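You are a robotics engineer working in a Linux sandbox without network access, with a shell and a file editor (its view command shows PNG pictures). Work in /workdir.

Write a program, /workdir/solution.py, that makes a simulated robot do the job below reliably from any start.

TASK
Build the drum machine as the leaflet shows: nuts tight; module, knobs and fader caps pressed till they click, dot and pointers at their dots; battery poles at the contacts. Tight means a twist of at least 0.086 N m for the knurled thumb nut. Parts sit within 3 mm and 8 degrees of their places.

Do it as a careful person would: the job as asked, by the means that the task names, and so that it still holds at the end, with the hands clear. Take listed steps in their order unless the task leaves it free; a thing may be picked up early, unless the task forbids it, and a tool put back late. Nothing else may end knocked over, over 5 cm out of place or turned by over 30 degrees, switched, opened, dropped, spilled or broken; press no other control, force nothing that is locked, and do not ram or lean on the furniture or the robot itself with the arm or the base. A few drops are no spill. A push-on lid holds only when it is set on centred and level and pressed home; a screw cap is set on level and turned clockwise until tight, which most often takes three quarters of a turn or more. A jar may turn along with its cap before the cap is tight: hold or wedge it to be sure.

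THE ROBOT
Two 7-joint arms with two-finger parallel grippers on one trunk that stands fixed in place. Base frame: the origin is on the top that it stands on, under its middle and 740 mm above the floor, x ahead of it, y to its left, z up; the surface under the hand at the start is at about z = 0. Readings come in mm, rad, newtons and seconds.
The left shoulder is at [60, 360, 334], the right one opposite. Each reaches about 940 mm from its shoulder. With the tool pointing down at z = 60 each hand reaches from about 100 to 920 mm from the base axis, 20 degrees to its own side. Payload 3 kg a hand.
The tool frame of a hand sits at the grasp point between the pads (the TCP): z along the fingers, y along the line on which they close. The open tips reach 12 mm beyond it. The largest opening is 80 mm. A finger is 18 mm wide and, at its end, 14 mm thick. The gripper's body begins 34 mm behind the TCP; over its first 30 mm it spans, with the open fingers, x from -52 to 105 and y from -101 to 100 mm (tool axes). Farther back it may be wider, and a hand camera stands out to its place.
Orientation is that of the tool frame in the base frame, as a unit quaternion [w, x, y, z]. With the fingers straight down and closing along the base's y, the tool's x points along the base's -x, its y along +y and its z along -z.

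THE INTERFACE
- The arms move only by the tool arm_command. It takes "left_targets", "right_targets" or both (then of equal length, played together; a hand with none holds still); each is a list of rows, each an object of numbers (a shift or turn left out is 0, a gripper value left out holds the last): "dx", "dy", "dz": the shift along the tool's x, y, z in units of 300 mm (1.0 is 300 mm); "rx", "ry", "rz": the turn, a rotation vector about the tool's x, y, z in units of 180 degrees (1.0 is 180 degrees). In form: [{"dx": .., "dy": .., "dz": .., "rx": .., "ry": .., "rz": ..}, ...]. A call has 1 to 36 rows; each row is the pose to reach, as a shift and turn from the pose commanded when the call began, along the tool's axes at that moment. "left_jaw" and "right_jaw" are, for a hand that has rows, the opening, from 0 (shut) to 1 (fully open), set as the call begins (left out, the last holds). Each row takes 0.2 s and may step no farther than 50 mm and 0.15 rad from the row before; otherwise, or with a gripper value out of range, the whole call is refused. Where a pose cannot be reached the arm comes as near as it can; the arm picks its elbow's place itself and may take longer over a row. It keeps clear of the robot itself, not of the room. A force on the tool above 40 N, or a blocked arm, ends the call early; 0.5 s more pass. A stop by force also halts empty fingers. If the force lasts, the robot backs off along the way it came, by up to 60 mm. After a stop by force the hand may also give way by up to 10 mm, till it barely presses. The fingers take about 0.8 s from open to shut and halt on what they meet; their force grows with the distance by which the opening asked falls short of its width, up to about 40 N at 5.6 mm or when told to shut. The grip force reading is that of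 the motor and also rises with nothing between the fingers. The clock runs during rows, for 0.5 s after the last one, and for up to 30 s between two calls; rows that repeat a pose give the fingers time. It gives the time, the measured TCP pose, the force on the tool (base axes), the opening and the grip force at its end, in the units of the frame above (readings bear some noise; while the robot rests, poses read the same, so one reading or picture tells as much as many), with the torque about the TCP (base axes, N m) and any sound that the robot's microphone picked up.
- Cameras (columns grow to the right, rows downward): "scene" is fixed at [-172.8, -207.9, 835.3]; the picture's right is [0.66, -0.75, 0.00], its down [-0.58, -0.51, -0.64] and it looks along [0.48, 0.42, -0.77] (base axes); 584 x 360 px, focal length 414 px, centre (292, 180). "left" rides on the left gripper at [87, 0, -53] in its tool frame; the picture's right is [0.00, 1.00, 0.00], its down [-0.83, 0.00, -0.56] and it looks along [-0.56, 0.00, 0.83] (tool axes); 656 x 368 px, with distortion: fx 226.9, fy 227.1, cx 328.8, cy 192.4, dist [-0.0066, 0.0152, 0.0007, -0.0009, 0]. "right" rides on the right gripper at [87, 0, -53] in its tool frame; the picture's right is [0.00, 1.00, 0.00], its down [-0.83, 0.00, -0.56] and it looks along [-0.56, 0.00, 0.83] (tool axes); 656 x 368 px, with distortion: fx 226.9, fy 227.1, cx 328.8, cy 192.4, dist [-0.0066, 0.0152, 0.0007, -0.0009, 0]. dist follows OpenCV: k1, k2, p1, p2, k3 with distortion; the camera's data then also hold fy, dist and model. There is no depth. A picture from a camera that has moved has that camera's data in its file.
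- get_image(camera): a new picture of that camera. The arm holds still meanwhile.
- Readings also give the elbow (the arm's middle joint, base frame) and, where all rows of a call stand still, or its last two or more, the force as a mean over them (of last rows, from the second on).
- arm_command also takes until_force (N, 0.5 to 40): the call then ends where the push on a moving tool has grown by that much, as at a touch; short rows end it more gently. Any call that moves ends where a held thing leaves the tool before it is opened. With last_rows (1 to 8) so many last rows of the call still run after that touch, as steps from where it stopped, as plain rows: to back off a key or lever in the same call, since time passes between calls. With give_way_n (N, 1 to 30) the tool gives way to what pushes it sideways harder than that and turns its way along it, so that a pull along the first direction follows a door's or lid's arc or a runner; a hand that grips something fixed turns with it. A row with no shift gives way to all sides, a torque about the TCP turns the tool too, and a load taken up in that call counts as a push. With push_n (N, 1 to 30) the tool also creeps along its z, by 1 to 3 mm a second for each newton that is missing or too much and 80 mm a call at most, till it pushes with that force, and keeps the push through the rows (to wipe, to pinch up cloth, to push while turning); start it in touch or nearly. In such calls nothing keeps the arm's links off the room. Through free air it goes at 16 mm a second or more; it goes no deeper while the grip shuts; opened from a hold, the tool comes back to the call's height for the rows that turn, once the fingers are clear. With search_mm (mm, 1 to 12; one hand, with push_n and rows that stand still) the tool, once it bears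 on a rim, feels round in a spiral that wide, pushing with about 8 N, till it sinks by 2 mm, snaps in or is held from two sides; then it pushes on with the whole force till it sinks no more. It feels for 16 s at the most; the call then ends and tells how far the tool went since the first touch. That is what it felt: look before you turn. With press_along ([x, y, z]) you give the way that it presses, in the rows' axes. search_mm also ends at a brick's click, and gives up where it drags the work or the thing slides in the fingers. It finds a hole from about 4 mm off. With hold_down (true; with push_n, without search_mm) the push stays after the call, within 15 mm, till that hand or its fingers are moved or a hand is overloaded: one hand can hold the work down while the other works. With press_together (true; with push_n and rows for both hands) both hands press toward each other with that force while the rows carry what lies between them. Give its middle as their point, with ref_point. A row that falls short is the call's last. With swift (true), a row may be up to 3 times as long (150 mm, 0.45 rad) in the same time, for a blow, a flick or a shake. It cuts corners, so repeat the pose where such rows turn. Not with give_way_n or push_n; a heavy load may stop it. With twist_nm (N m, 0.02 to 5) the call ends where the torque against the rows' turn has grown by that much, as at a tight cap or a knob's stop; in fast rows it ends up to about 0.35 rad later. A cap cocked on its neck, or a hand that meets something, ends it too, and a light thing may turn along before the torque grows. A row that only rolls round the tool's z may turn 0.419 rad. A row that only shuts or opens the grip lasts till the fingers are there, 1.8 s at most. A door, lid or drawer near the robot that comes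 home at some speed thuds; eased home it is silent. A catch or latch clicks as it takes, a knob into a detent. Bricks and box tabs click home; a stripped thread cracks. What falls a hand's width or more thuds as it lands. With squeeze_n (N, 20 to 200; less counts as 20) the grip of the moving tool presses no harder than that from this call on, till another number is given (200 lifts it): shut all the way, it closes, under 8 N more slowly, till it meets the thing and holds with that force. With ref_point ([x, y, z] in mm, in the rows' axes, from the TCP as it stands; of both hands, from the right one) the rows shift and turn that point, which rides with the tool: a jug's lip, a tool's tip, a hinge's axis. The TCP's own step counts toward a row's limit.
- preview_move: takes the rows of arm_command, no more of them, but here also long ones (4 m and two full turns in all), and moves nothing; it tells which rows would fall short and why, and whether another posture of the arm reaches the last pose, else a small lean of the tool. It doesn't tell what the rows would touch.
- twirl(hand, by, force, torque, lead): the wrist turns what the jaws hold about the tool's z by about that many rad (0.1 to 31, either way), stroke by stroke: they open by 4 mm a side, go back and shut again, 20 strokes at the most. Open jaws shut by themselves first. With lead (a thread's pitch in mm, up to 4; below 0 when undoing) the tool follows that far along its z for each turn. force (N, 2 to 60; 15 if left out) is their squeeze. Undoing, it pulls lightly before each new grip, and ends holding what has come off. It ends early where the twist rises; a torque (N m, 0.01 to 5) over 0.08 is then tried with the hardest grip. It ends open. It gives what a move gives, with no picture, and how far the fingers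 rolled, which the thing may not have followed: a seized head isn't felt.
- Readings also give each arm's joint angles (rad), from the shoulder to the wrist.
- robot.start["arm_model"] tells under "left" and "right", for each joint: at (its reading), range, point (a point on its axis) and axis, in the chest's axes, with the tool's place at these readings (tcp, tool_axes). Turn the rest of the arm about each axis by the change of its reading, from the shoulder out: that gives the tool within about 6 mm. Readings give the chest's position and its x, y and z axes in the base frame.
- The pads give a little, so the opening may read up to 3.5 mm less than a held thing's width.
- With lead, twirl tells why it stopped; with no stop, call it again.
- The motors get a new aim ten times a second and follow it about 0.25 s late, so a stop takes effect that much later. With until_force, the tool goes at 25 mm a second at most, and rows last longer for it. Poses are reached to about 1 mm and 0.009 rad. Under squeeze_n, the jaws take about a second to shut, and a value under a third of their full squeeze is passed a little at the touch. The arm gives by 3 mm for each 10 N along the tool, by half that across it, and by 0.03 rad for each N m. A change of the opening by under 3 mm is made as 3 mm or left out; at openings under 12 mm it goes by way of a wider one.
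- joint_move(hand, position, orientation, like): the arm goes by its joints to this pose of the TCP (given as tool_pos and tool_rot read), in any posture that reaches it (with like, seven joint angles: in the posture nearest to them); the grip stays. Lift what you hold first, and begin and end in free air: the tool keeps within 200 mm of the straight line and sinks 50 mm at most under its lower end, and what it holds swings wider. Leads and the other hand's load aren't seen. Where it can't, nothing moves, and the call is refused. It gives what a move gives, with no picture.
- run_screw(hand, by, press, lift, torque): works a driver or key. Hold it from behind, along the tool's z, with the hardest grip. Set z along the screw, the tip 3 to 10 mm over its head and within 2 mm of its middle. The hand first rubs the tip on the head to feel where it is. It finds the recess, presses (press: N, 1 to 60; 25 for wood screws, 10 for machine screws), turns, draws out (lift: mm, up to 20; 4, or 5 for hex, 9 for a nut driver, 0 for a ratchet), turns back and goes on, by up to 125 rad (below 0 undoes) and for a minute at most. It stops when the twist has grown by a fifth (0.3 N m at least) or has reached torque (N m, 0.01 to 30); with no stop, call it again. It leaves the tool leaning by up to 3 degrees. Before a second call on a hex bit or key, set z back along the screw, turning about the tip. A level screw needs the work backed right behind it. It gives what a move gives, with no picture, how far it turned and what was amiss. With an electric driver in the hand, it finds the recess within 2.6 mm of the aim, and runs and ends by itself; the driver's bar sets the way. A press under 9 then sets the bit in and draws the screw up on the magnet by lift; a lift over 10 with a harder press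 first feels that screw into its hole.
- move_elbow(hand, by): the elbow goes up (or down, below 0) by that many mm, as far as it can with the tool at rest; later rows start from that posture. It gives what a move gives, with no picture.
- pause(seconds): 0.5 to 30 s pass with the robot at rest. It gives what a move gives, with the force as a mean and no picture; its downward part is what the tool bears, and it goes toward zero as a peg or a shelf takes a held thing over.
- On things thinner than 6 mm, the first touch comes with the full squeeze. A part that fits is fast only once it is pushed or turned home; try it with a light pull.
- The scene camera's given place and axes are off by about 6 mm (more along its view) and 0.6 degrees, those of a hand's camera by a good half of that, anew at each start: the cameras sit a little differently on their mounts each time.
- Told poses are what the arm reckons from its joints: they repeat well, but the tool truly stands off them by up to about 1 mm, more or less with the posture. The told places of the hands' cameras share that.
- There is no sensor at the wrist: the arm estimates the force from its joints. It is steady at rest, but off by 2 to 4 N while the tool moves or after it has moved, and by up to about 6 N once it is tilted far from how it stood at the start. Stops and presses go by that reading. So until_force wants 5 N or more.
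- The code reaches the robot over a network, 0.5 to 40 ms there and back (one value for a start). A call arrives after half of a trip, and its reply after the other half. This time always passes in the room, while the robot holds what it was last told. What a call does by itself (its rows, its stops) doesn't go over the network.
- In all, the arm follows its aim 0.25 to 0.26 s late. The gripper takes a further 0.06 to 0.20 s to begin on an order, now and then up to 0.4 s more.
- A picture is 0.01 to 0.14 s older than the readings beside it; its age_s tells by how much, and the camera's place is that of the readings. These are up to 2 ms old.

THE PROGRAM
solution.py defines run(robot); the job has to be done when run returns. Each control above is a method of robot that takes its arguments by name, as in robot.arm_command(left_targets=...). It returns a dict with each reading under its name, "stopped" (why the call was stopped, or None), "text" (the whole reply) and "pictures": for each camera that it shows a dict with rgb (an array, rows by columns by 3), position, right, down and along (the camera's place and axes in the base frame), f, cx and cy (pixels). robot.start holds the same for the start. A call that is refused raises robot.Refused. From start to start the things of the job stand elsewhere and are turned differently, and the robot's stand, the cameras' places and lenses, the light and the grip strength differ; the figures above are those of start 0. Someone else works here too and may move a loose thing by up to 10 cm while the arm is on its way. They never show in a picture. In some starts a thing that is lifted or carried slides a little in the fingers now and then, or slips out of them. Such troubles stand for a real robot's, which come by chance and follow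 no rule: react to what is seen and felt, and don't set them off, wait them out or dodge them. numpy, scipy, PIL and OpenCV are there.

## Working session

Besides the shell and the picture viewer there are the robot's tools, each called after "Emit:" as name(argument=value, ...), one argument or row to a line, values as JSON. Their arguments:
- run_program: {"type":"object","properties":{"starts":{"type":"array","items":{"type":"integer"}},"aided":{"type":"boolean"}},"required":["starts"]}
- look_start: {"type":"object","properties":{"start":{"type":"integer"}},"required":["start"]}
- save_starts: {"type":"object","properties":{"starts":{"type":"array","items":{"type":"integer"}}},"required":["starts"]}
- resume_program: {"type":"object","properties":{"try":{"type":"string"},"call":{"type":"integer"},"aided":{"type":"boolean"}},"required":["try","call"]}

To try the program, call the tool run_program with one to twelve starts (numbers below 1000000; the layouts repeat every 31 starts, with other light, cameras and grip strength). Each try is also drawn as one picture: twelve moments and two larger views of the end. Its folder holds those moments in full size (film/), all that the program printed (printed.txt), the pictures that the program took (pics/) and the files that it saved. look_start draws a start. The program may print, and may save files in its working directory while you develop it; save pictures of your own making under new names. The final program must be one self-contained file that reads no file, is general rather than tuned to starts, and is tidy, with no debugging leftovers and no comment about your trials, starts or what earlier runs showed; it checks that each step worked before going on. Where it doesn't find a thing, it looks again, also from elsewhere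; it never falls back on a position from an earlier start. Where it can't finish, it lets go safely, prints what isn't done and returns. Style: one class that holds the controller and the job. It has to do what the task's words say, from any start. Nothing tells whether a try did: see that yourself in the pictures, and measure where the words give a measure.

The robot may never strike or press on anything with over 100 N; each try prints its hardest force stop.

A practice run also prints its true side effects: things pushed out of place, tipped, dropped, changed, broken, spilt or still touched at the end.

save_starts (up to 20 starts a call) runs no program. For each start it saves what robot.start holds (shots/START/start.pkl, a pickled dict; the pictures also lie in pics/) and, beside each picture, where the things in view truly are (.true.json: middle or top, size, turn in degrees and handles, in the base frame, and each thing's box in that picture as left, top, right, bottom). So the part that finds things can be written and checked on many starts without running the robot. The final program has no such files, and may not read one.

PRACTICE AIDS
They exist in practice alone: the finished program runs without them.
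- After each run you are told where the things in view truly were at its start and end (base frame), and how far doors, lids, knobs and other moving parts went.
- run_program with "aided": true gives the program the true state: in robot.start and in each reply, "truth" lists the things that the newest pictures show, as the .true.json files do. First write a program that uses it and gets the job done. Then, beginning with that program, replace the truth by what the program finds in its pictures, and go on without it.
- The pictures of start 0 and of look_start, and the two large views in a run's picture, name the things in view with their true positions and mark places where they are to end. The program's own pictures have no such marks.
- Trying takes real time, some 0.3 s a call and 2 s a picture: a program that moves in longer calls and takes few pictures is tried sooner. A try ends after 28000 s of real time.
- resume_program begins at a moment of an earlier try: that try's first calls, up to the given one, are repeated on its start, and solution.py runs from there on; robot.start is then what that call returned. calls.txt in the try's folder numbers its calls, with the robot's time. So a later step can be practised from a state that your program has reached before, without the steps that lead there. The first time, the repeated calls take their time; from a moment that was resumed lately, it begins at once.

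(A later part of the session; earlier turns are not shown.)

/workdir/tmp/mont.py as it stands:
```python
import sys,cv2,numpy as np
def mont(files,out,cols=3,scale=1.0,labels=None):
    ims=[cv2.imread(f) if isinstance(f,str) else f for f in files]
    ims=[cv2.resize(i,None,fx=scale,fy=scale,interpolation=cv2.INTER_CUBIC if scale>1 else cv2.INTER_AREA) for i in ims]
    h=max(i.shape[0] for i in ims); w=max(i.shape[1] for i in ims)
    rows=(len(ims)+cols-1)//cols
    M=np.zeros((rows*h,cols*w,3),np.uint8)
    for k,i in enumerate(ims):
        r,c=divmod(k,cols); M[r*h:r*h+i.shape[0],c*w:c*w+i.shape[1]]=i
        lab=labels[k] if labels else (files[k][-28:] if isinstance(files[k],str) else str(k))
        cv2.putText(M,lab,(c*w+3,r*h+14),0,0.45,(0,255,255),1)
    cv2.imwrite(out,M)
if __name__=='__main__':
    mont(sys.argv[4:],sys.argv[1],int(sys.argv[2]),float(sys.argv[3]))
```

View /workdir/tmp/a.png

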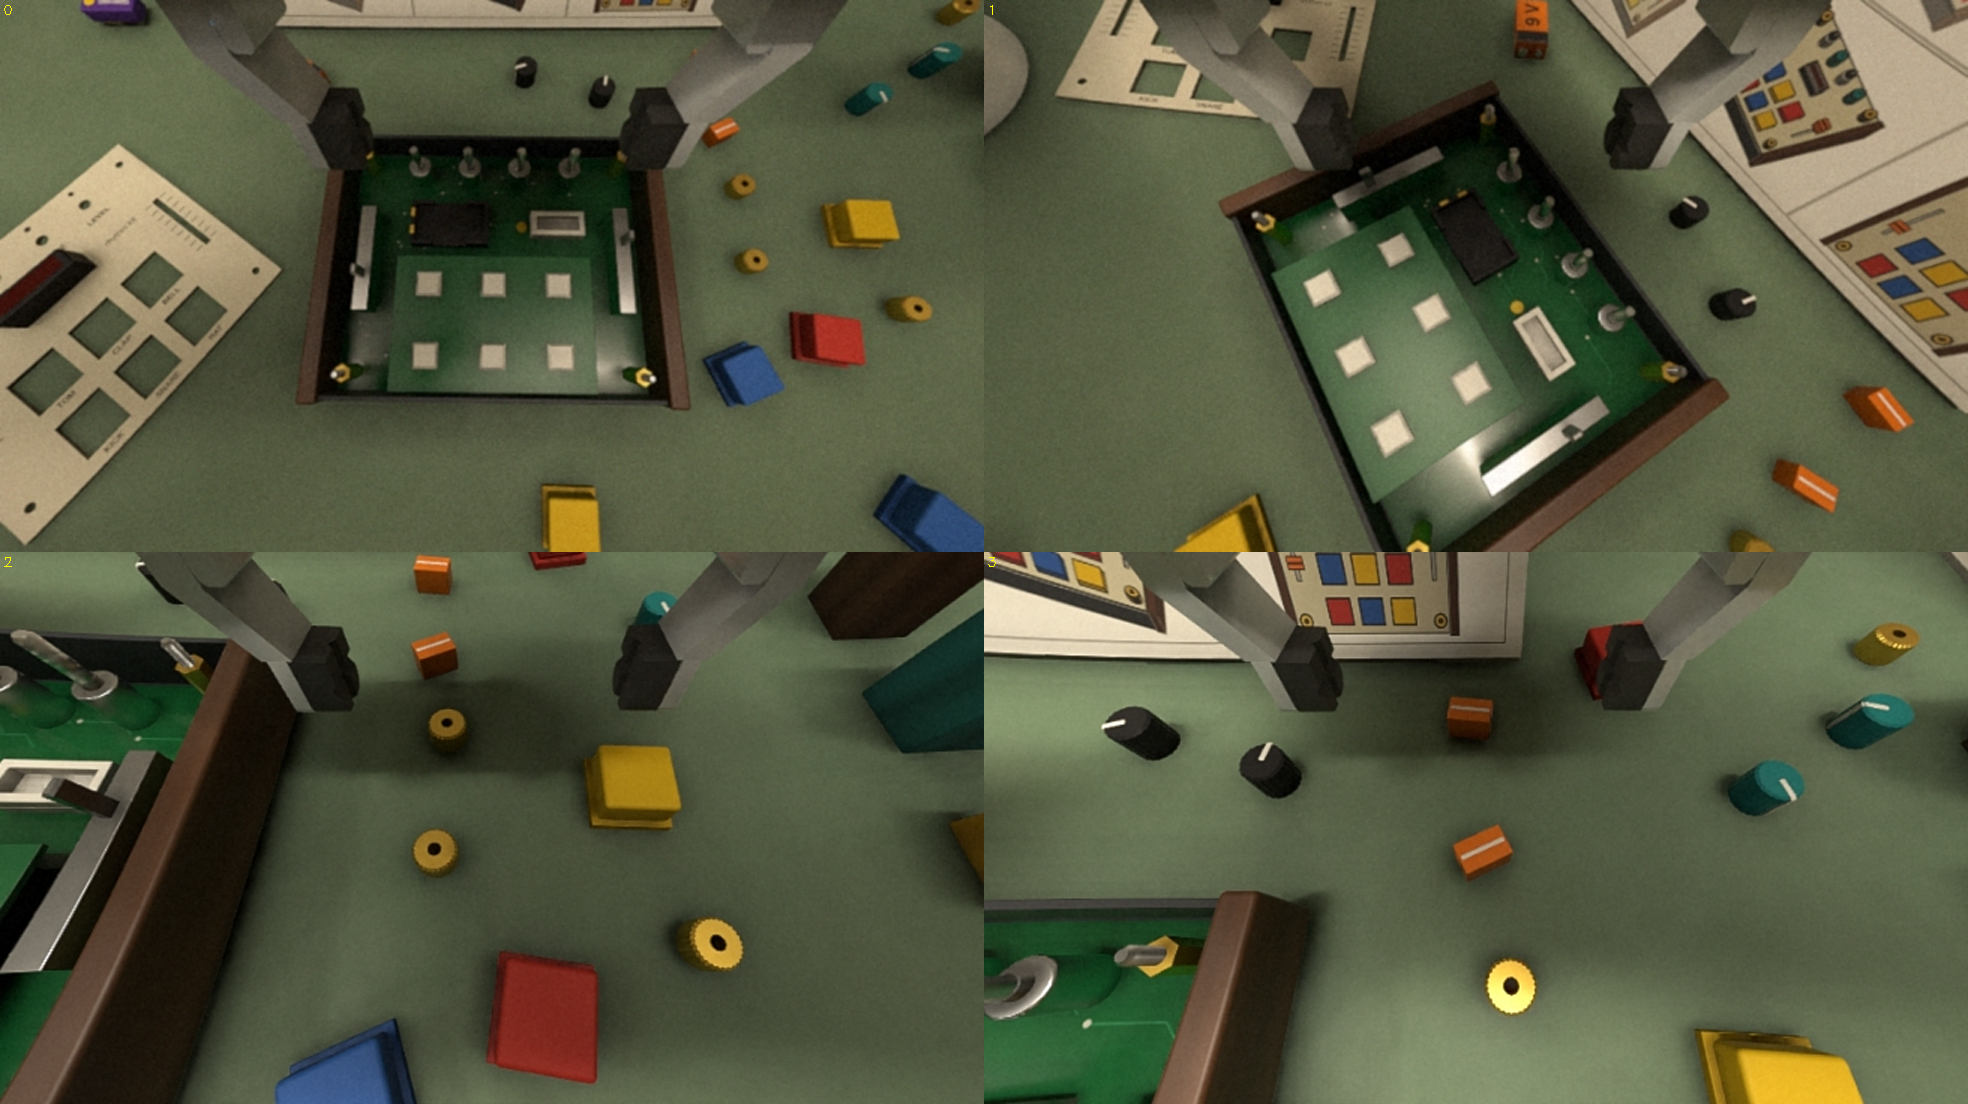

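```bash
cd /workdir; cat > tmp/lib0.py <<'E'
import numpy as np, cv2, time, pickle, json
from scipy.spatial.transform import Rotation as Rot
np.set_printoptions(precision=2, suppress=True, linewidth=200)
def qR(q): return Rot.from_quat([q[1],q[2],q[3],q[0]]).as_matrix()
def Rz(a): return Rot.from_euler('z',a,degrees=True).as_matrix()
def Ry(a): return Rot.from_euler('y',a,degrees=True).as_matrix()
DOWN=np.diag([-1.,1,-1])
CAM=np.array([87.,0,-53])
def down(yaw=0,pitch=0): return Rz(yaw)@Ry(pitch)@DOWN
class B:
    def __init__(s,robot):
        s.r=robot; s.last=robot.start; s.n=0; s.f=open('log.txt','w'); s.pics=[]
    def log(s,*a): print(*a,file=s.f,flush=True)
    def pose(s,h): return np.array(s.last[h+'_tool_pos']),qR(s.last[h+'_tool_rot'])
    def yp(s,h):
        p,R=s.pose(h); M=R@DOWN
        yaw=np.degrees(np.arctan2(-M[0,1],M[1,1])); pitch=np.degrees(np.arctan2(-M[2,0],M[2,2]))
        q=s.last[h+'_joint angles']; g=np.degrees(q[0]+q[2]-q[6])*(1 if h=='right' else -1)
        return yaw+360*round((g-yaw)/360),pitch
    def extra(s,r):
        return ' | '.join(l for l in r['text'].split('\n') if not l.startswith(('left_','right_','chest','clock','left joints','right joints','truth')))
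    def call(s,name,h,**kw):
        t=time.time(); r=getattr(s.r,name)(**kw)
        if 'clock' in r: s.last=r
        p1,R1=s.pose(h)
        s.log(name,h[0],p1,'yp',np.array(s.yp(h)),'F',s.last[h+'_force'],'T',s.last[h+'_torque'],'w',s.last[h+'_width'],s.last[h+'_grip_force'],'q',np.array(s.last[h+'_joint angles']),'stop',r['stopped'],'t %.1f'%s.last['clock'],'real %.1f'%(time.time()-t),s.extra(r))
        return r
    def move(s,h,p=None,yaw=None,pitch=0,jaw=None,step=45,rstep=7.5,hold=0,**kw):
        p0,R0=s.pose(h); y0,t0=s.yp(h)
        if yaw is None: yaw=y0
        p=p0 if p is None else np.array(p,float)
        n=int(max(1,np.ceil(np.linalg.norm(p-p0)/step),np.ceil(np.hypot(yaw-y0,pitch-t0)/rstep)))
        if n>20:
            s.move(h,(p+p0)/2,(yaw+y0)/2,(pitch+t0)/2,jaw,step,rstep,**kw); return s.move(h,p,yaw,pitch,jaw,step,rstep,hold,**kw)
        rows=[]
        for i in list(range(1,n+1))+[n]*hold:
            f=i/n; a=R0.T@(p-p0)*f/300; b=Rot.from_matrix(R0.T@down(y0+f*(yaw-y0),t0+f*(pitch-t0))).as_rotvec()/np.pi
            rows.append(dict(zip(['dx','dy','dz','rx','ry','rz'],map(float,[*a,*b]))))
        a={h+'_targets':rows}
        if jaw is not None: a[h+'_jaw']=float(jaw/80)
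        s.log('  want',p,yaw,pitch,jaw,kw)
        return s.call('arm_command',h,**a,**kw)
    def cam_at(s,h,c,yaw,pitch,**kw): return s.move(h,np.array(c,float)-down(yaw,pitch)@CAM,yaw,pitch,**kw)
    def look(s,h,tgt,dist,yaw,pitch,tag='',**kw):
        al=down(yaw,pitch)@np.array([-0.5606,0,0.8281])
        s.cam_at(h,np.array(tgt,float)-al*dist,yaw,pitch,**kw); return s.pic(h,tag)
    def pic(s,c,tag=''):
        r=s.r.get_image(camera=c); p=dict(r['pictures'][c]); p['cam']=c; p['tag']=tag
        if 'clock' in r: s.last=r
        for h in ['left','right']:
            p[h+'_pose']=s.pose(h); p[h+'_w']=s.last[h+'_width']; p[h+'_q']=s.last[h+'_joint angles']
        p['truth']=r.get('truth')
        s.log('pic',len(s.pics),c,tag); s.pics.append(p); return p
    def save(s): pickle.dump(s.pics,open('pics.pkl','wb'))
E
cat tmp/lib0.py > solution.py; cat >> solution.py <<'E'
def run(robot):
    b=B(robot)
    b.move('right',[380,-400,330],0)
    b.move('left',[400,200,330],0)
    C=np.array([310,31,0.])
    def around(yaw,offs,z,tag,pitch=0):
        for o in offs:
            b.move('left',C+Rz(yaw)@[o[0],o[1],0]+[0,0,z],yaw,pitch); b.pic('left',tag)
    for yaw in [0,-90,-180]:
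        b.move('left',C+[0,0,170],yaw)
        b.look('left',C+[0,0,20],210,yaw,34,'case top')
        around(yaw,[(0,0),(40,0)],130,'case mid')
        around(yaw,[(0,60),(0,-60),(50,-60),(50,0),(50,60),(100,60),(100,0),(100,-60)],72,'case low')
    b.move('left',C+[0,0,170],-90)
    C=np.array([275,324,0.])
    b.move('left',C+[30,0,150],-35)
    for yaw in [55,-35,-125]:
        b.look('left',C+[0,0,2],200,yaw,20,'plate top')
        around(yaw,[(30,50),(30,-50),(100,-50),(100,50)],55,'plate low')
        b.move('left',C+[20,0,120],yaw)
    b.move('left',[440,260,150],-60)
    C=np.array([477,198,0.])
    for yaw in [57,-33,-123]:
        around(yaw,[(30,0),(0,0)],40,'battery')
    b.move('left',[480,330,100],-86)
    C=np.array([539,363,0.])
    for yaw in [-86,4,94]:
        around(yaw,[(30,0),(0,0)],35,'module')
    b.move('left',[450,360,200],0)
    b.save()
E
```

```text
(no output)
```

Emit:
run_program(
  starts=[5],
)

```text
start 5: the program ran to its end; ended at 102 s after 133 calls; force stops 0; side effects: none; picture: runs/005_start5/film.png
truly, at the start (base frame, mm): drum machine case middle [310.0, 31.0, 26.0], turned -90.0 degrees; square battery middle [477.0, 198.0, 9.0], turned 57.0 degrees; red drum pad middle [259.0, -200.0, 9.0], turned -8.0 degrees; blue drum pad middle [153.0, -231.0, 9.0], turned 45.0 degrees; yellow drum pad middle [148.0, -18.0, 9.0], turned 89.0 degrees; blue drum pad middle [235.0, -140.0, 9.0], turned 112.0 degrees; yellow drum pad middle [344.0, -243.0, 9.0], turned -2.0 degrees; red drum pad middle [527.0, -225.0, 9.0], turned 11.0 degrees; face plate middle [275.0, 324.0, 9.0], turned -35.0 degrees; sound module middle [539.0, 363.0, 8.0], turned -86.0 degrees; knurled thumb nut middle [315.0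, -161.0, 6.0], turned 88.0 degrees; knurled thumb nut middle [536.0, -362.0, 6.0], turned 61.0 degrees; knurled thumb nut middle [281.0, -261.0, 6.0], turned 92.0 degrees; knurled thumb nut middle [375.0, -163.0, 6.0], turned 127.0 degrees; black pointer knob middle [481.0, 4.0, 9.0], turned 19.0 degrees; teal pointer knob middle [451.0, -274.0, 9.0], turned 102.0 degrees
truly, at the end (base frame, mm): drum machine case middle [310.0, 31.0, 26.0], turned -90.0 degrees; square battery middle [477.0, 198.0, 9.0], turned 57.0 degrees; red drum pad middle [259.0, -200.0, 9.0], turned -8.0 degrees; blue drum pad middle [153.0, -231.0, 9.0], turned 45.0 degrees; yellow drum pad middle [148.0, -18.0, 9.0], turned 89.0 degrees; blue drum pad middle [235.0, -140.0, 9.0], turned 112.0 degrees; yellow drum pad middle [344.0, -243.0, 9.0], turned -2.0 degrees; red drum pad middle [527.0, -225.0, 9.0], turned 11.0 degrees; face plate middle [275.0, 324.0, 9.0], turned -35.0 degrees; sound module middle [539.0, 363.0, 8.0], turned -86.0 degrees; knurled thumb nut middle [315.0, -161.0, 6.0], turned 88.0 degrees; knurled thumb nut middle [536.0, -362.0, 6.0], turned 61.0 degrees; knurled thumb nut middle [281.0, -261.0, 6.0], turned 92.0 degrees; knurled thumb nut middle [375.0, -163.0, 6.0], turned 127.0 degrees; black pointer knob middle [481.0, 4.0, 9.0], turned 19.0 degrees; teal pointer knob middle [451.0, -274.0, 9.0], turned 102.0 degrees
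```

```bash
cd /workdir; ls runs/005_start5; grep -v want runs/005_start5/log.txt | grep arm_c | cut -c1-230 | awk 'NR%6==1' ; cat > tmp/m2.py <<'E'
import sys,cv2,pickle
sys.path.insert(0,'/workdir/tmp')
from mont import mont
import numpy as np
run=sys.argv[1]; cols=int(sys.argv[2]); sc=float(sys.argv[3]); idx=[int(a) for a in sys.argv[4:]]
P=pickle.load(open(f'runs/{run}/pics.pkl','rb'))
ims=[np.ascontiguousarray(P[k]['rgb'][::-1,::-1,::-1]) for k in idx]
mont(ims,'tmp/a.png',cols,sc,[f"{k} {P[k]['tag']}" for k in idx])
E
python3 tmp/m2.py 005_start5 2 1.5 6 9 17 28
```

```text
calls.txt
film
film.png
log.txt
pics
pics.pkl
printed.txt
solution.py
arm_command r [ 379.2 -400.1  330.4] yp [ 0.11 -0.11] F [0.4, -2.0, -0.5] T [0.21, -0.04, -0.12] w 80.0 0.0 q [ 0.02 -0.74 -0.14  2.74 -0.1   1.14 -0.04] stop None t 1.7 real 1.9 
arm_command l [309.6  91.3  72.3] yp [-0.11 -0.11] F [0.0, -0.3, 0.7] T [-0.07, -0.16, 0.05] w 80.0 0.2 q [ 0.44  0.13  0.33  2.81 -0.21  0.21  0.97] stop None t 10.0 real 1.2 
arm_command l [409.5  30.8  72.2] yp [ 0.23 -0.  ] F [0.2, 0.3, 0.8] T [-0.26, 0.08, 0.1] w 80.0 0.1 q [ 0.46  0.33  0.27  2.45 -0.24  0.38  0.94] stop None t 16.2 real 0.9 
arm_command l [371.   31.3  71.4] yp [-90.    -0.32] F [-0.3, -0.1, 1.7] T [-0.28, -0.03, 0.06] w 80.0 0.1 q [ 0.21  0.33  0.52  2.53 -0.46  0.36 -0.43] stop None t 25.7 real 1.2 
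arm_command l [309.8 -68.5  72.7] yp [-89.92  -0.16] F [0.8, -0.3, 1.5] T [-0.14, 0.02, 0.09] w 80.0 0.1 q [ 0.45  0.41  0.53  2.38 -0.49  0.44 -0.18] stop None t 31.9 real 0.8 
arm_command l [309.2 -28.9  71.4] yp [-179.89   -0.23] F [-0.3, -0.7, 0.2] T [-0.13, 0.11, 0.03] w 80.0 0.1 q [ 0.12  0.43  0.78  2.47 -0.72  0.47 -1.63] stop None t 41.6 real 1.7 
arm_command l [209.1  31.7  71.1] yp [-179.77    0.34] F [-0.4, -0.8, 0.9] T [-0.13, 0.08, -0.01] w 80.0 0.0 q [ 0.09  0.21  0.89  2.79 -0.69  0.27 -1.49] stop None t 47.8 real 0.9 
arm_command l [292.7 294.9 132.5] yp [11.98 11.98] F [0.4, -1.3, 0.9] T [-0.04, -0.13, 0.09] w 80.0 0.1 q [-2.06  0.75  1.96  3.03 -0.84  0.9   0.99] stop None t 57.7 real 0.7 left hand out of reach, approached as far as the arm c
arm_command l [307.8 331.9  84.8] yp [-34.89   9.69] F [-0.4, 0.4, 0.9] T [-0.24, -0.17, 0.28] w 80.0 0.1 q [-2.08  0.3   1.97  3.03 -0.83  0.52  0.11] stop None t 64.3 real 0.7 left hand out of reach, approached as far as the arm
arm_command l [306.8 282.7  83.4] yp [-66.69   9.  ] F [1.0, -0.2, 0.4] T [-0.15, 0.25, -0.09] w 80.0 0.0 q [-1.89  0.24  2.01  3.02 -0.89  0.46 -0.18] stop None t 71.9 real 0.7 left hand out of reach, approached as far as the arm
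arm_command l [476.7 197.7  39.8] yp [56.97 -0.31] F [0.4, 0.6, 1.6] T [-0.04, 0.1, 0.17] w 80.0 0.1 q [-0.17  0.41  0.43  2.51 -0.61  0.3   1.81] stop None t 80.0 real 0.7 
arm_command l [542.1 333.3  34.6] yp [-86.11   0.17] F [-0.1, 0.3, 2.0] T [-0.4, -0.09, 0.28] w 80.0 0.1 q [-0.85  0.65  0.78  2.34 -1.    0.54 -0.76] stop None t 90.5 real 1.2 
arm_command l [450.9 359.9 200. ] yp [-0.57  0.46] F [-0.6, -0.7, -0.3] T [0.02, -0.07, -0.11] w 80.0 0.0 q [-0.39 -0.26  0.41  2.72  0.17  0.67 -0.13] stop None t 102.2 real 2.8 
```

View /workdir/tmp/a.png

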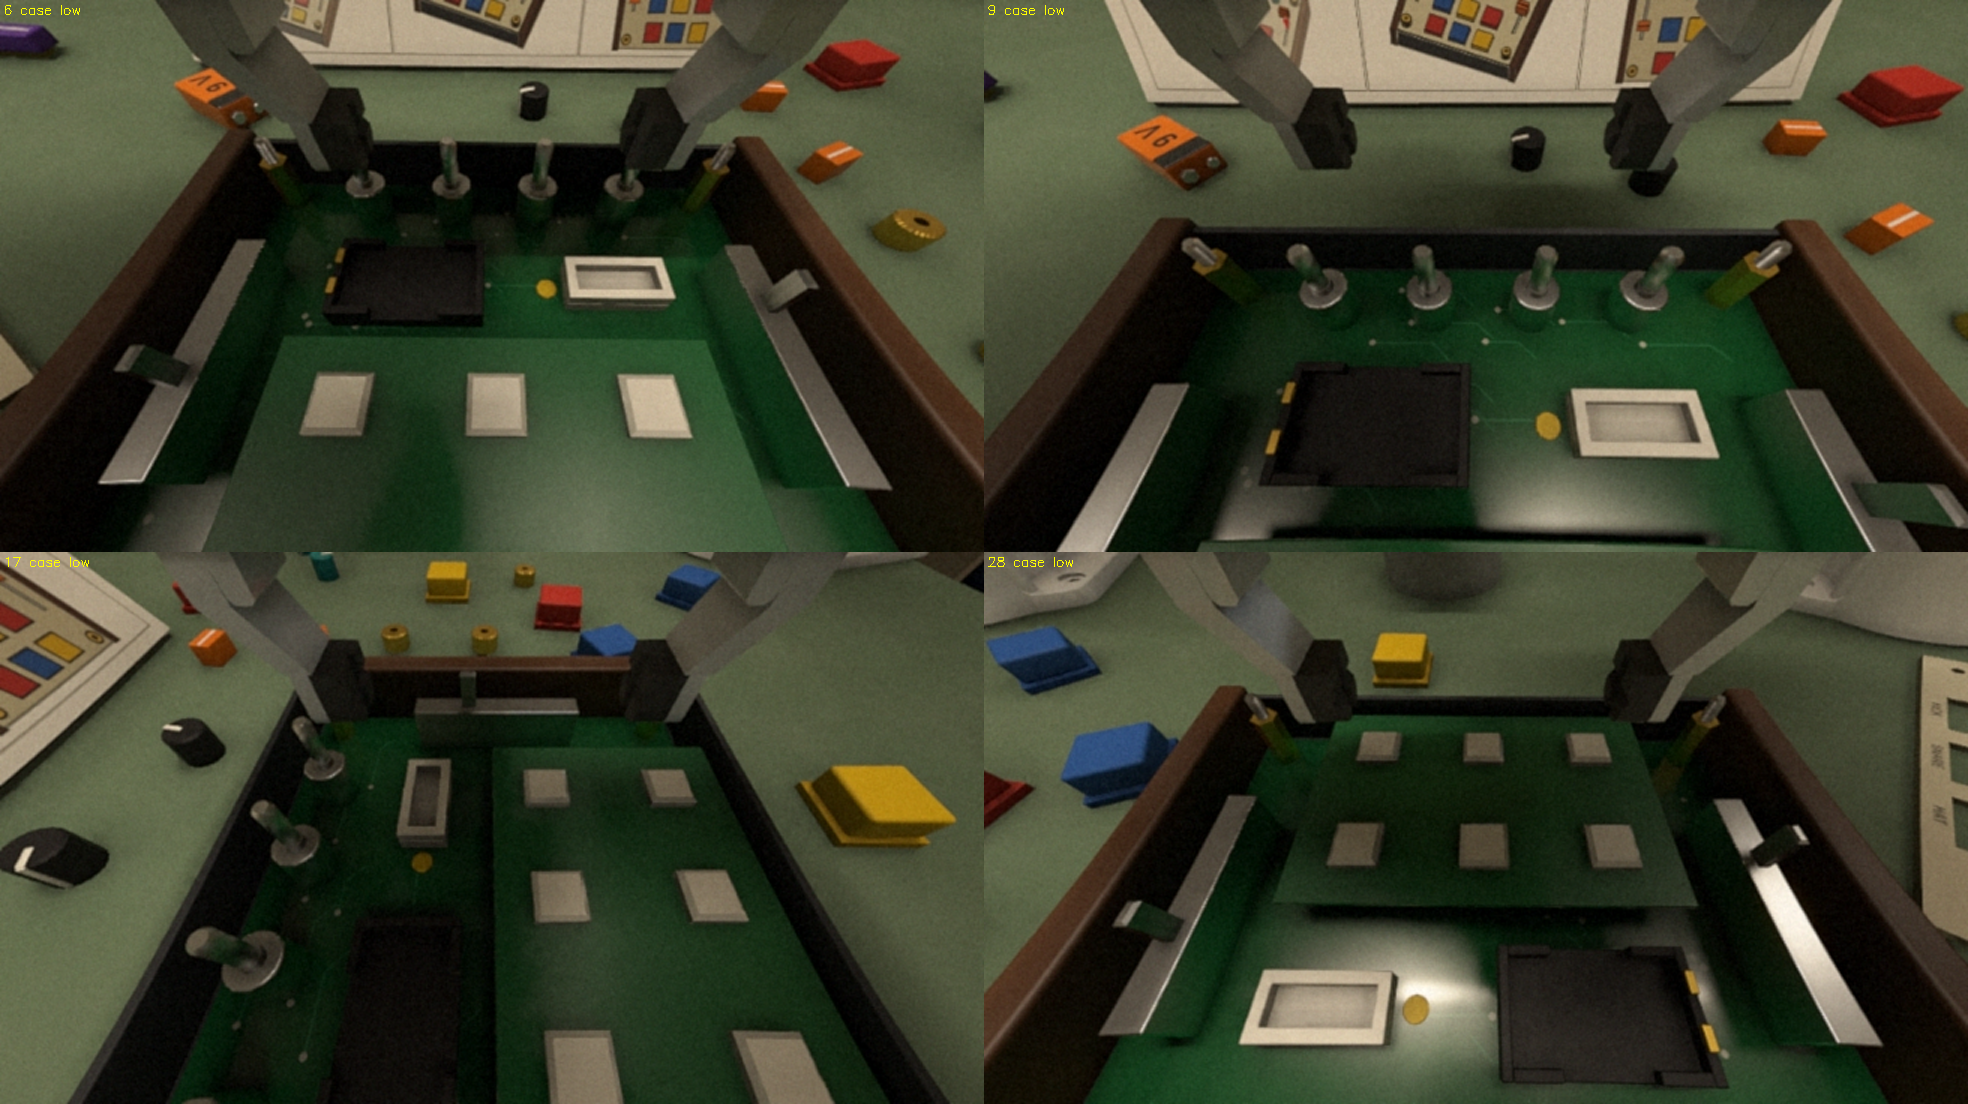

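```bash
cd /workdir
cat > tmp/geo.py <<'E'
import numpy as np, cv2, pickle, sys
from scipy.spatial.transform import Rotation as Rot
from scipy.optimize import least_squares
from scipy.ndimage import map_coordinates
sys.path.insert(0,'/workdir/tmp')
from mont import mont
np.set_printoptions(precision=2, suppress=True, linewidth=200)
def Rz(a): return Rot.from_euler('z',a,degrees=True).as_matrix()
def campose(p,cal=None):
    R=np.stack([p['right'],p['down'],p['along']],1); c=np.array(p['position'],float)
    if cal is not None:
        c=c+R@cal[:3]; R=R@Rot.from_rotvec(np.radians(cal[3:6])).as_matrix()
    return c,R
def proj(p,X,cal=None):
    c,R=campose(p,cal); Y=(np.asarray(X,float)-c)@R
    x=Y[...,0]/Y[...,2]; y=Y[...,1]/Y[...,2]
    k1,k2,p1,p2,k3=p.get('dist',np.zeros(5)); r2=x*x+y*y; g=1+r2*(k1+r2*(k2+r2*k3))
    xd=x*g+2*p1*x*y+p2*(r2+2*x*x); yd=y*g+p1*(r2+2*y*y)+2*p2*x*y
    f=p['f']; fy=p.get('fy',f); cx,cy=p['cx'],p['cy']
    if cal is not None and len(cal)>6:
        f=f*(1+cal[6]/100); fy=fy*(1+cal[6]/100)
    if cal is not None and len(cal)>7: cx+=cal[7]; cy+=cal[8]
    uv=np.stack([f*xd+cx,fy*yd+cy],-1)
    uv[(Y[...,2]<5)|(r2>3.2)]=-1e3
    return uv
def ortho(p,org,yaw,z,x0,x1,y0,y1,s=4,cal=None):
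    xs=x0+(np.arange(int((x1-x0)*s))+.5)/s; ys=y1-(np.arange(int((y1-y0)*s))+.5)/s
    X,Y=np.meshgrid(xs,ys); P=np.stack([X,Y,np.full_like(X,z)],-1)@Rz(yaw).T+[org[0],org[1],0]
    uv=proj(p,P,cal).astype(np.float32)
    return cv2.remap(p['rgb'],uv[...,0],uv[...,1],cv2.INTER_CUBIC)
def grid(im,x0,x1,y0,y1,s,step=10):
    im=np.ascontiguousarray(im[...,::-1]); 
    for x in np.arange(np.ceil(x0/step)*step,x1,step):
        u=int((x-x0)*s); cv2.line(im,(u,im.shape[0]-8),(u,im.shape[0]),(0,255,255),1); cv2.putText(im,'%d'%x,(u-10,im.shape[0]-10),0,0.35,(0,255,255),1)
        for y in np.arange(np.ceil(y0/step)*step,y1,step): cv2.circle(im,(u,int((y1-y)*s)),1,(255,0,255),-1)
    for y in np.arange(np.ceil(y0/step)*step,y1,step):
        v=int((y1-y)*s); cv2.line(im,(0,v),(8,v),(0,255,255),1); cv2.putText(im,'%d'%y,(10,v+4),0,0.35,(0,255,255),1)
    return im
def gam(im,g=0.6): return (255*(im/255.)**g).astype(np.uint8)
def load(run): return pickle.load(open(f'/workdir/runs/{run}/pics.pkl','rb'))
E
cat > tmp/t1.py <<'E'
from geo import *
P=load('005_start5')
print({k:v for k,v in P[0].items() if k!='rgb'})
# SIFT-free plane sweep: find the height of the switch board by consistency
box=(-125,125,-100,100)
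ims=[grid(gam(ortho(P[k],(310,31),-90,22,*box,s=3.8)),*box,3.8) for k in [0,11,22,2]]
mont(ims,'/workdir/tmp/a.png',2,1)
E
cd tmp; python3 t1.py
```

```text
{'position': array([311.1,  31.7, 231.9]), 'right': array([-0.,  1., -0.]), 'down': array([ 1.,  0., -0.]), 'along': array([-0., -0., -1.]), 'f': 226.9, 'cx': 328.8, 'cy': 192.4, 'fy': 227.1, 'dist': array([-0.01,  0.02,  0.  , -0.  ,  0.  ]), 'model': 'radial', 'age_s': 0.116, 'cam': 'left', 'tag': 'case top', 'left_pose': (array([352.6,  30.7, 138. ]), array([[-0.83,  0.  , -0.56],
       [ 0.  ,  1.  , -0.01],
       [ 0.56, -0.01, -0.83]])), 'left_w': 80.0, 'left_q': [0.323, 0.274, 0.386, 2.274, 0.318, 1.096, 0.501], 'right_pose': (array([ 380.2, -400.1,  330.2]), array([[-1.,  0.,  0.],
       [ 0.,  1.,  0.],
       [ 0.,  0., -1.]])), 'right_w': 80.0, 'right_q': [0.023, -0.733, -0.136, 2.733, -0.101, 1.14, -0.035], 'truth': None}
```

View /workdir/tmp/a.png

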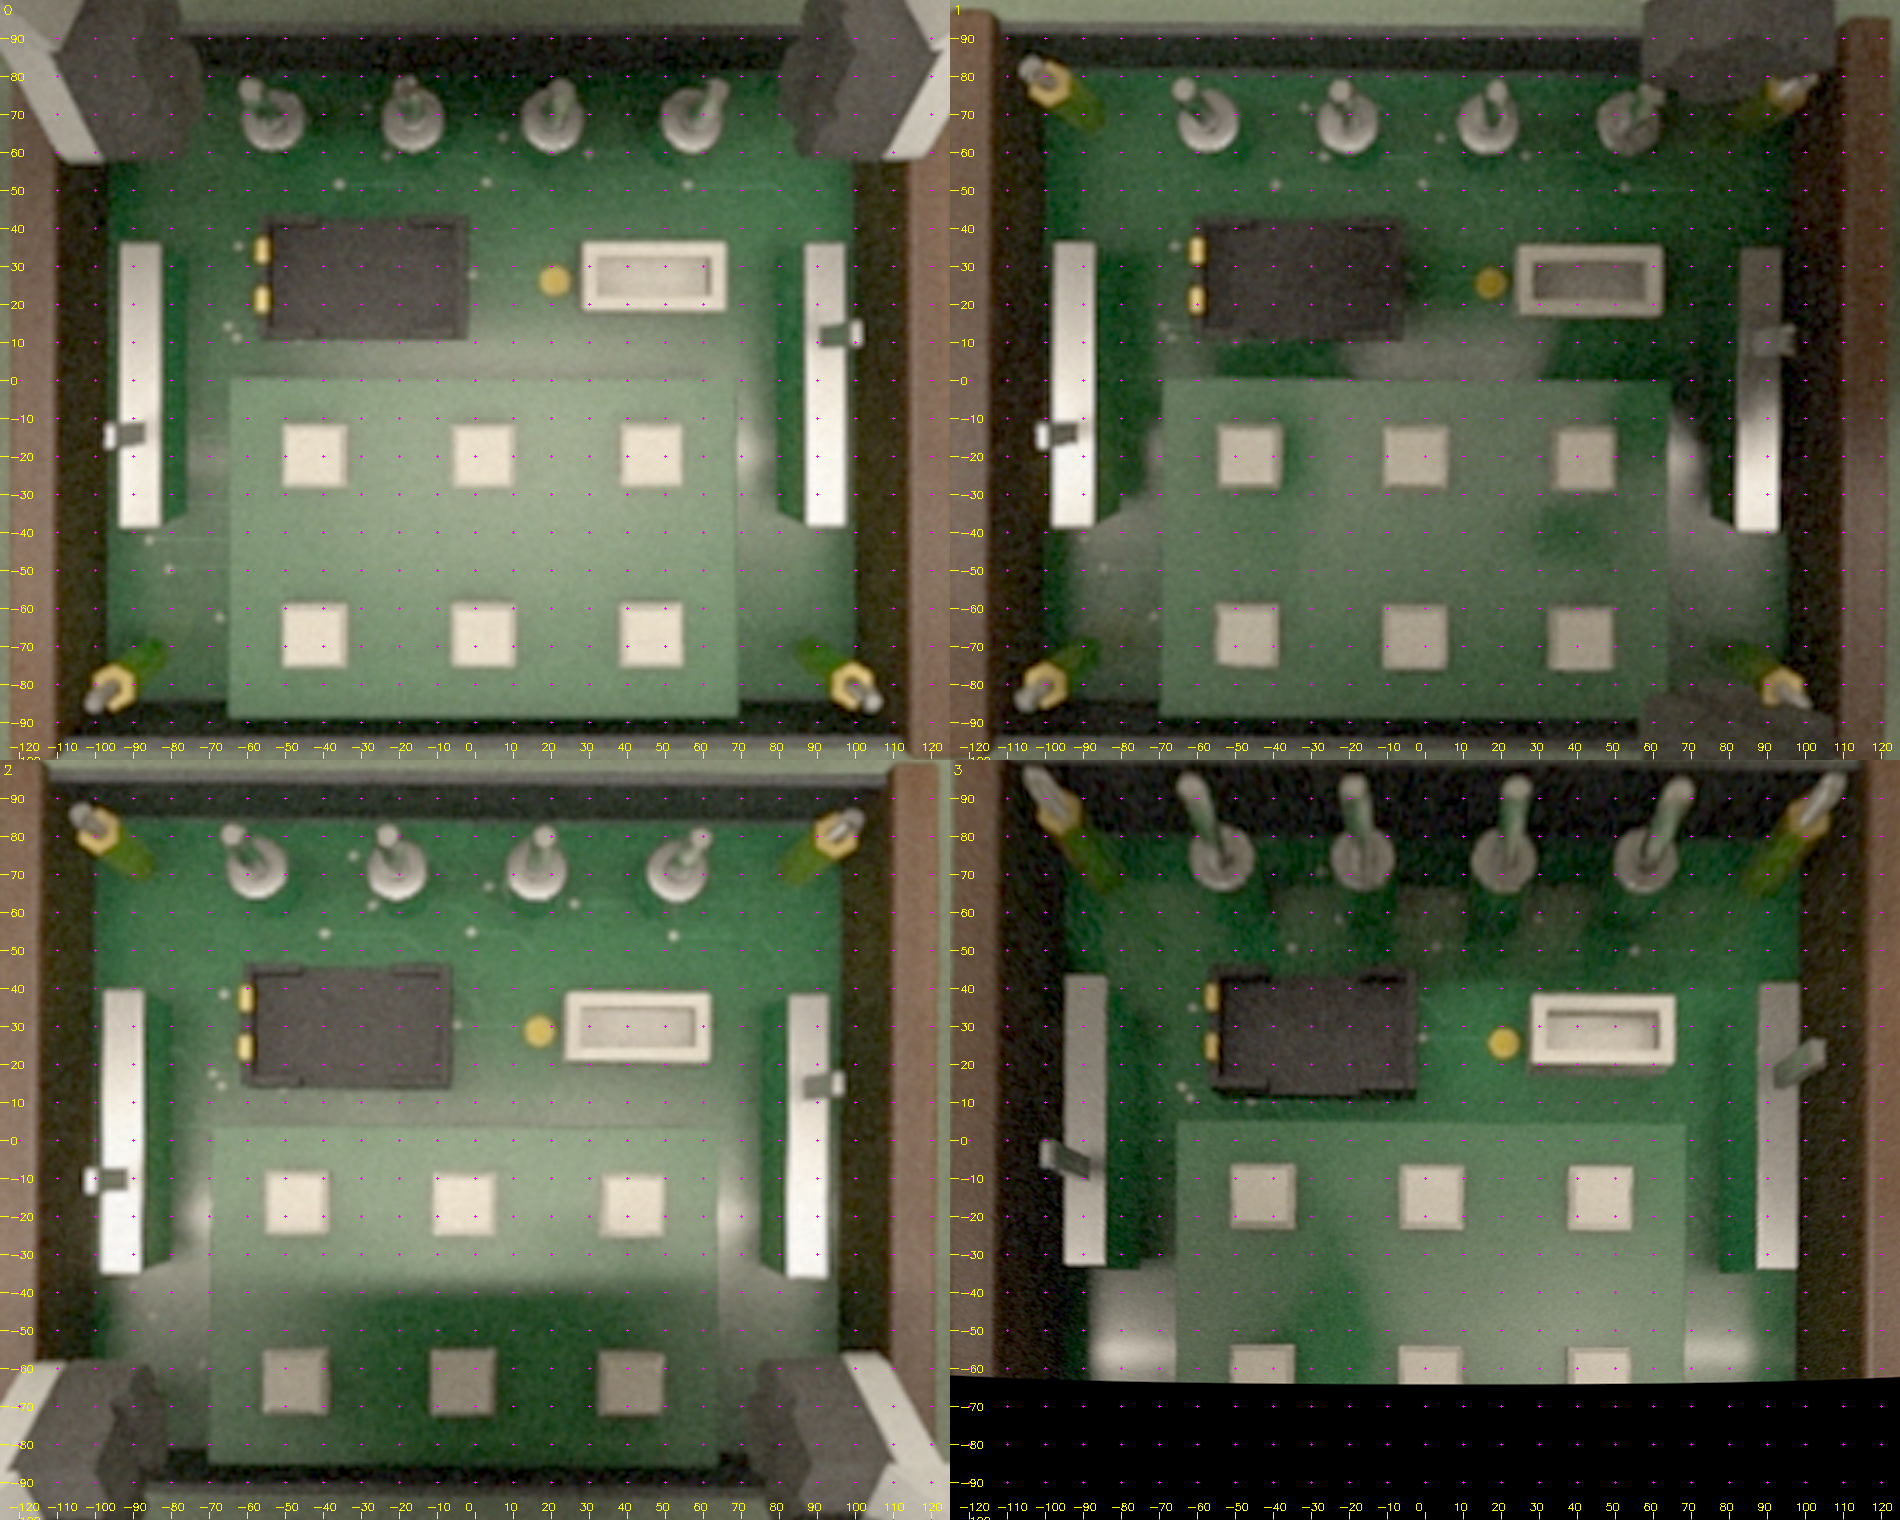

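```bash
cd /workdir/tmp; cat >> geo.py <<'E'
def rect(cx,cy,w,h,z,step=2.5,m=1.5,sides='lrtb'):
    X=[];N=[]
    for sd,(nx,ny) in zip('lrtb',[(-1,0),(1,0),(0,1),(0,-1)]):
        if sd not in sides: continue
        L=h if nx else w; n=step if isinstance(step,int) else 5
        for t in np.linspace(-1,1,n)*(L/2-m):
            X.append([cx+nx*w/2+(t if ny else 0),cy+ny*h/2+(t if nx else 0),z]); N.append([nx,ny,0])
    return np.array(X),np.array(N,float)
def circ(cx,cy,r,z,n=16):
    a=np.arange(n)*2*np.pi/n; N=np.stack([np.cos(a),np.sin(a),0*a],1)
    return N*r+[cx,cy,z],N
def edges(p,img,X,N,reach,cal=None,minstep=8):
    u=proj(p,X,cal); T=np.cross([0,0,1.],N); t=proj(p,X+.5*T,cal)-u; o=proj(p,X+.5*N,cal)-u
    t/=np.linalg.norm(t,axis=1,keepdims=True)+1e-9; n=np.stack([-t[:,1],t[:,0]],1); n*=np.sign((n*o).sum(1))[:,None]
    s=np.arange(-reach-1,reach+1.01,.25)
    pr=0
    for k in (-1,0,1):
        q=u[:,None]+s[None,:,None]*n[:,None]+k*t[:,None]
        pr=pr+map_coordinates(img,[q[...,1],q[...,0]],order=1,mode='nearest')/3
    g=pr[:,:-8]-pr[:,8:]; ss=s[4:-4]
    k=np.clip(g.argmax(1),2,len(ss)-3); i=np.arange(len(k)); a,b,c=g[i,k-2],g[i,k],g[i,k+2]
    d=ss[k]+.5*np.clip(.5*(a-c)/np.minimum(a-2*b+c,-1e-6),-1,1)
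    ok=(b>minstep)&(g.argmax(1)==k)&(u[:,0]>6)&(u[:,0]<img.shape[1]-6)&(u[:,1]>6)&(u[:,1]<img.shape[0]-6)
    return u+d[:,None]*n,n,ok,b
def fingermask(u):
    return (u[:,1]>243)&(np.abs(u[:,0]-328)>75)&(np.abs(u[:,0]-328)<140+(u[:,1]-243)*1.2)
E
cat > t2.py <<'E'
from geo import *
P=load('005_start5')[:33]
D=dict(x=310,y=31,yaw=-90,c0=0,c1=0,c2=0,r0=0,r1=0,r2=0,f=0,cx=0,cy=0,bias=0,
 px=43,py0=-18,py1=-63,sw=16,swz=29, sox=44,soy=28,sow=38,soh=18,soz=21,siw=30,sih=10,
 dx=19,dy=28,dr=4,dz=13,fx=87,fy=0,fw=10.5,fh=72,fz=31, potx=36,poty=67,potr=7.5,potz=30)
keys=list(D)
def model(d):
    F=[]
    for i in (-1,0,1):
        for y in (d['py0'],d['py1']): F.append(rect(i*d['px'],y,d['sw'],d['sw'],d['swz'],5,2.5))
    F.append(rect(d['sox'],d['soy'],d['sow'],d['soh'],d['soz'],7))
    F.append(rect(d['sox'],d['soy'],d['siw'],d['sih'],d['soz'],5)); F[-1]=(F[-1][0],-F[-1][1])
    F.append(circ(d['dx'],d['dy'],d['dr'],d['dz']))
    for i in (-1,1): F.append(rect(i*d['fx'],d['fy'],d['fw'],d['fh'],d['fz'],7))
    for i in (-1.5,-.5,.5,1.5): F.append(circ(i*d['potx'],d['poty'],d['potr'],d['potz']))
    X=np.vstack([f[0] for f in F]);N=np.vstack([f[1] for f in F]); R=Rz(d['yaw'])
    return X@R.T+[d['x'],d['y'],0],N@R.T,np.concatenate([[k]*len(f[0]) for k,f in enumerate(F)])
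def cal(d): return np.array([d[k] for k in ['c0','c1','c2','r0','r1','r2','f','cx','cy']])
G=[cv2.GaussianBlur(p['rgb'][...,0].astype(np.float32),(0,0),.6) for p in P]
v=np.array([D[k] for k in keys],float)
for it,reach in enumerate([7,7,5,4,3,2,2]):
    d=dict(zip(keys,v)); X,N,ids=model(d); M=[]
    for p,g in zip(P,G):
        u,n,ok,b=edges(p,g,X,N,reach,cal(d),15); M.append((u,n,ok&~fingermask(u)))
    free=[i for i,k in enumerate(keys) if it>=4 or k not in('f','cx','cy','bias')]
    def res(w):
        vv=v.copy(); vv[free]=w; d=dict(zip(keys,vv)); X,N,_=model(d)
        return np.concatenate([((proj(p,X[ok],cal(d))-u[ok])*n[ok]).sum(1)+d['bias'] for p,(u,n,ok) in zip(P,M)]+[[(d['fy'])*30]])
    s=least_squares(res,v[free],loss='cauchy',f_scale=max(.4,reach/6),max_nfev=15); v[free]=s.x
    print(reach,len(s.fun),np.median(abs(s.fun)))
d=dict(zip(keys,v)); print({k:round(float(x),2) for k,x in d.items()})
pickle.dump(d,open('d5.pkl','wb'))
# per-view residual shift
X,N,ids=model(d)
for k,(p,(u,n,ok)) in enumerate(zip(P,M)):
    f=lambda w:((proj(p,X[ok]+w,cal(d))-u[ok])*n[ok]).sum(1)+d['bias']
    s=least_squares(f,np.zeros(3),loss='cauchy',f_scale=.4); print(k,ok.sum(),s.x,round(np.median(abs(s.fun)),2),end=' | ' if k%3<2 else '\n')
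E
time python3 t2.py
```

```text
7 6519 0.3912708021973541
7 7341 0.3724086703059888
5 7327 0.36512357591873507
4 7301 0.3592746114963039
3 7265 0.338813153015697
2 6991 0.32121387753843555
2 6974 0.32278214493807866
{'x': 310.26, 'y': 31.38, 'yaw': -90.44, 'c0': 2.07, 'c1': 1.11, 'c2': -4.42, 'r0': 0.08, 'r1': -0.09, 'r2': 0.08, 'f': 0.01, 'cx': -0.46, 'cy': -0.84, 'bias': 0.23, 'px': 42.98, 'py0': -18.05, 'py1': -63.97, 'sw': 15.97, 'swz': 31.36, 'sox': 46.08, 'soy': 29.0, 'sow': 37.84, 'soh': 17.87, 'soz': 22.66, 'siw': 31.1, 'sih': 11.07, 'dx': 20.42, 'dy': 28.95, 'dr': 3.75, 'dz': 13.81, 'fx': 86.94, 'fy': 0.0, 'fw': 9.63, 'fh': 71.65, 'fz': 33.73, 'potx': 35.97, 'poty': 68.14, 'potr': 7.61, 'potz': 31.41}
0 294 [ 0.03 -0.09  0.09] 0.37 | 1 296 [0.2  0.16 0.06] 0.19 | 2 256 [0.47 0.09 0.25] 0.14
3 148 [-0.41  0.58 -0.51] 0.13 | 4 254 [0.08 0.28 0.28] 0.17 | 5 212 [-0.32 -0.02  0.22] 0.25
6 220 [-0.18 -0.19  0.46] 0.24 | 7 209 [-0.06 -0.07 -0.1 ] 0.22 | 8 128 [-0.4  -0.28 -0.12] 0.17
9 145 [ 0.2  -0.25  0.06] 0.15 | 10 123 [ 0.26 -0.4   0.35] 0.17 | 11 286 [-0.14  0.27 -0.02] 0.31
12 296 [ 0.06  0.07 -0.08] 0.17 | 13 253 [-0.05  0.21  0.01] 0.19 | 14 248 [ 0.06 -0.04  0.15] 0.2
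15 234 [-0.06 -0.1  -0.01] 0.18 | 16 213 [-0.02  0.02 -0.01] 0.17 | 17 219 [-0.18  0.03  0.1 ] 0.23
18 206 [0.31 0.15 0.11] 0.18 | 19 162 [-0.09 -0.   -0.18] 0.17 | 20 99 [-0.82  0.01 -0.12] 0.18
21 156 [ 0.11  0.12 -0.16] 0.22 | 22 291 [-0.24  0.03 -0.28] 0.26 | 23 280 [0.36 0.18 0.21] 0.21
24 230 [ 0.24 -0.04  0.04] 0.23 | 25 234 [-0.14 -0.09  0.13] 0.2 | 26 244 [ 0.18  0.04 -0.05] 0.19
27 211 [0.01 0.04 0.02] 0.22 | 28 224 [-0.18  0.03  0.08] 0.17 | 29 209 [-0.11 -0.4   0.11] 0.24
30 117 [ 0.35 -0.01 -0.16] 0.19 | 31 145 [-0.14 -0.14 -0.13] 0.16 | 32 131 [0.29 0.05 0.18] 0.18
real	0m6.447s
user	0m11.254s
sys	0m0.088s
```

```bash
cd /workdir/tmp; cat >> geo.py <<'E'
def vert(p,org,yaw,axis,val,a0,a1,z0,z1,s=8,cal=None):
    xs=a0+(np.arange(int((a1-a0)*s))+.5)/s; zs=z1-(np.arange(int((z1-z0)*s))+.5)/s
    A,Z=np.meshgrid(xs,zs); V=np.full_like(A,val)
    Q=np.stack([A,V,Z] if axis=='y' else [V,A,Z],-1)@Rz(yaw).T+[org[0],org[1],0]
    uv=proj(p,Q,cal).astype(np.float32)
    return grid(gam(cv2.remap(p['rgb'],uv[...,0],uv[...,1],cv2.INTER_CUBIC)),a0,a1,z0,z1,s,5)
def hor(p,org,yaw,z,box,s,cal=None,step=5): return grid(gam(ortho(p,org,yaw,z,*box,s=s,cal=cal)),*box,s,step)
def calv(d): return np.array([d[k] for k in ['c0','c1','c2','r0','r1','r2','f','cx','cy']])
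E
cat > t3.py <<'E'
from geo import *
P=load('005_start5'); d=pickle.load(open('d5.pkl','rb')); c=calv(d); o=(d['x'],d['y']); y=d['yaw']
ims=[vert(P[5],o,y,'y',68,35,75,20,60,11,c), vert(P[8],o,y,'y',68,35,75,20,60,11,c), vert(P[14],o,y,'x',54,48,88,20,60,11,c),vert(P[18],o,y,'x',54,48,88,20,60,11,c),
 vert(P[5],o,y,'y',76,72,112,20,60,11,c),vert(P[10],o,y,'y',76,72,112,20,60,11,c),vert(P[18],o,y,'x',92,56,96,20,60,11,c),vert(P[19],o,y,'x',92,56,96,20,60,11,c),
 vert(P[17],o,y,'x',87,-10,30,20,60,11,c),vert(P[20],o,y,'x',87,-10,30,20,60,11,c),vert(P[4],o,y,'y',11,67,107,20,60,11,c),vert(P[25],o,y,'y',11,67,107,20,60,11,c)]
mont(ims,'a.png',4,1)
E
python3 t3.py
```

```text
(no output)
```

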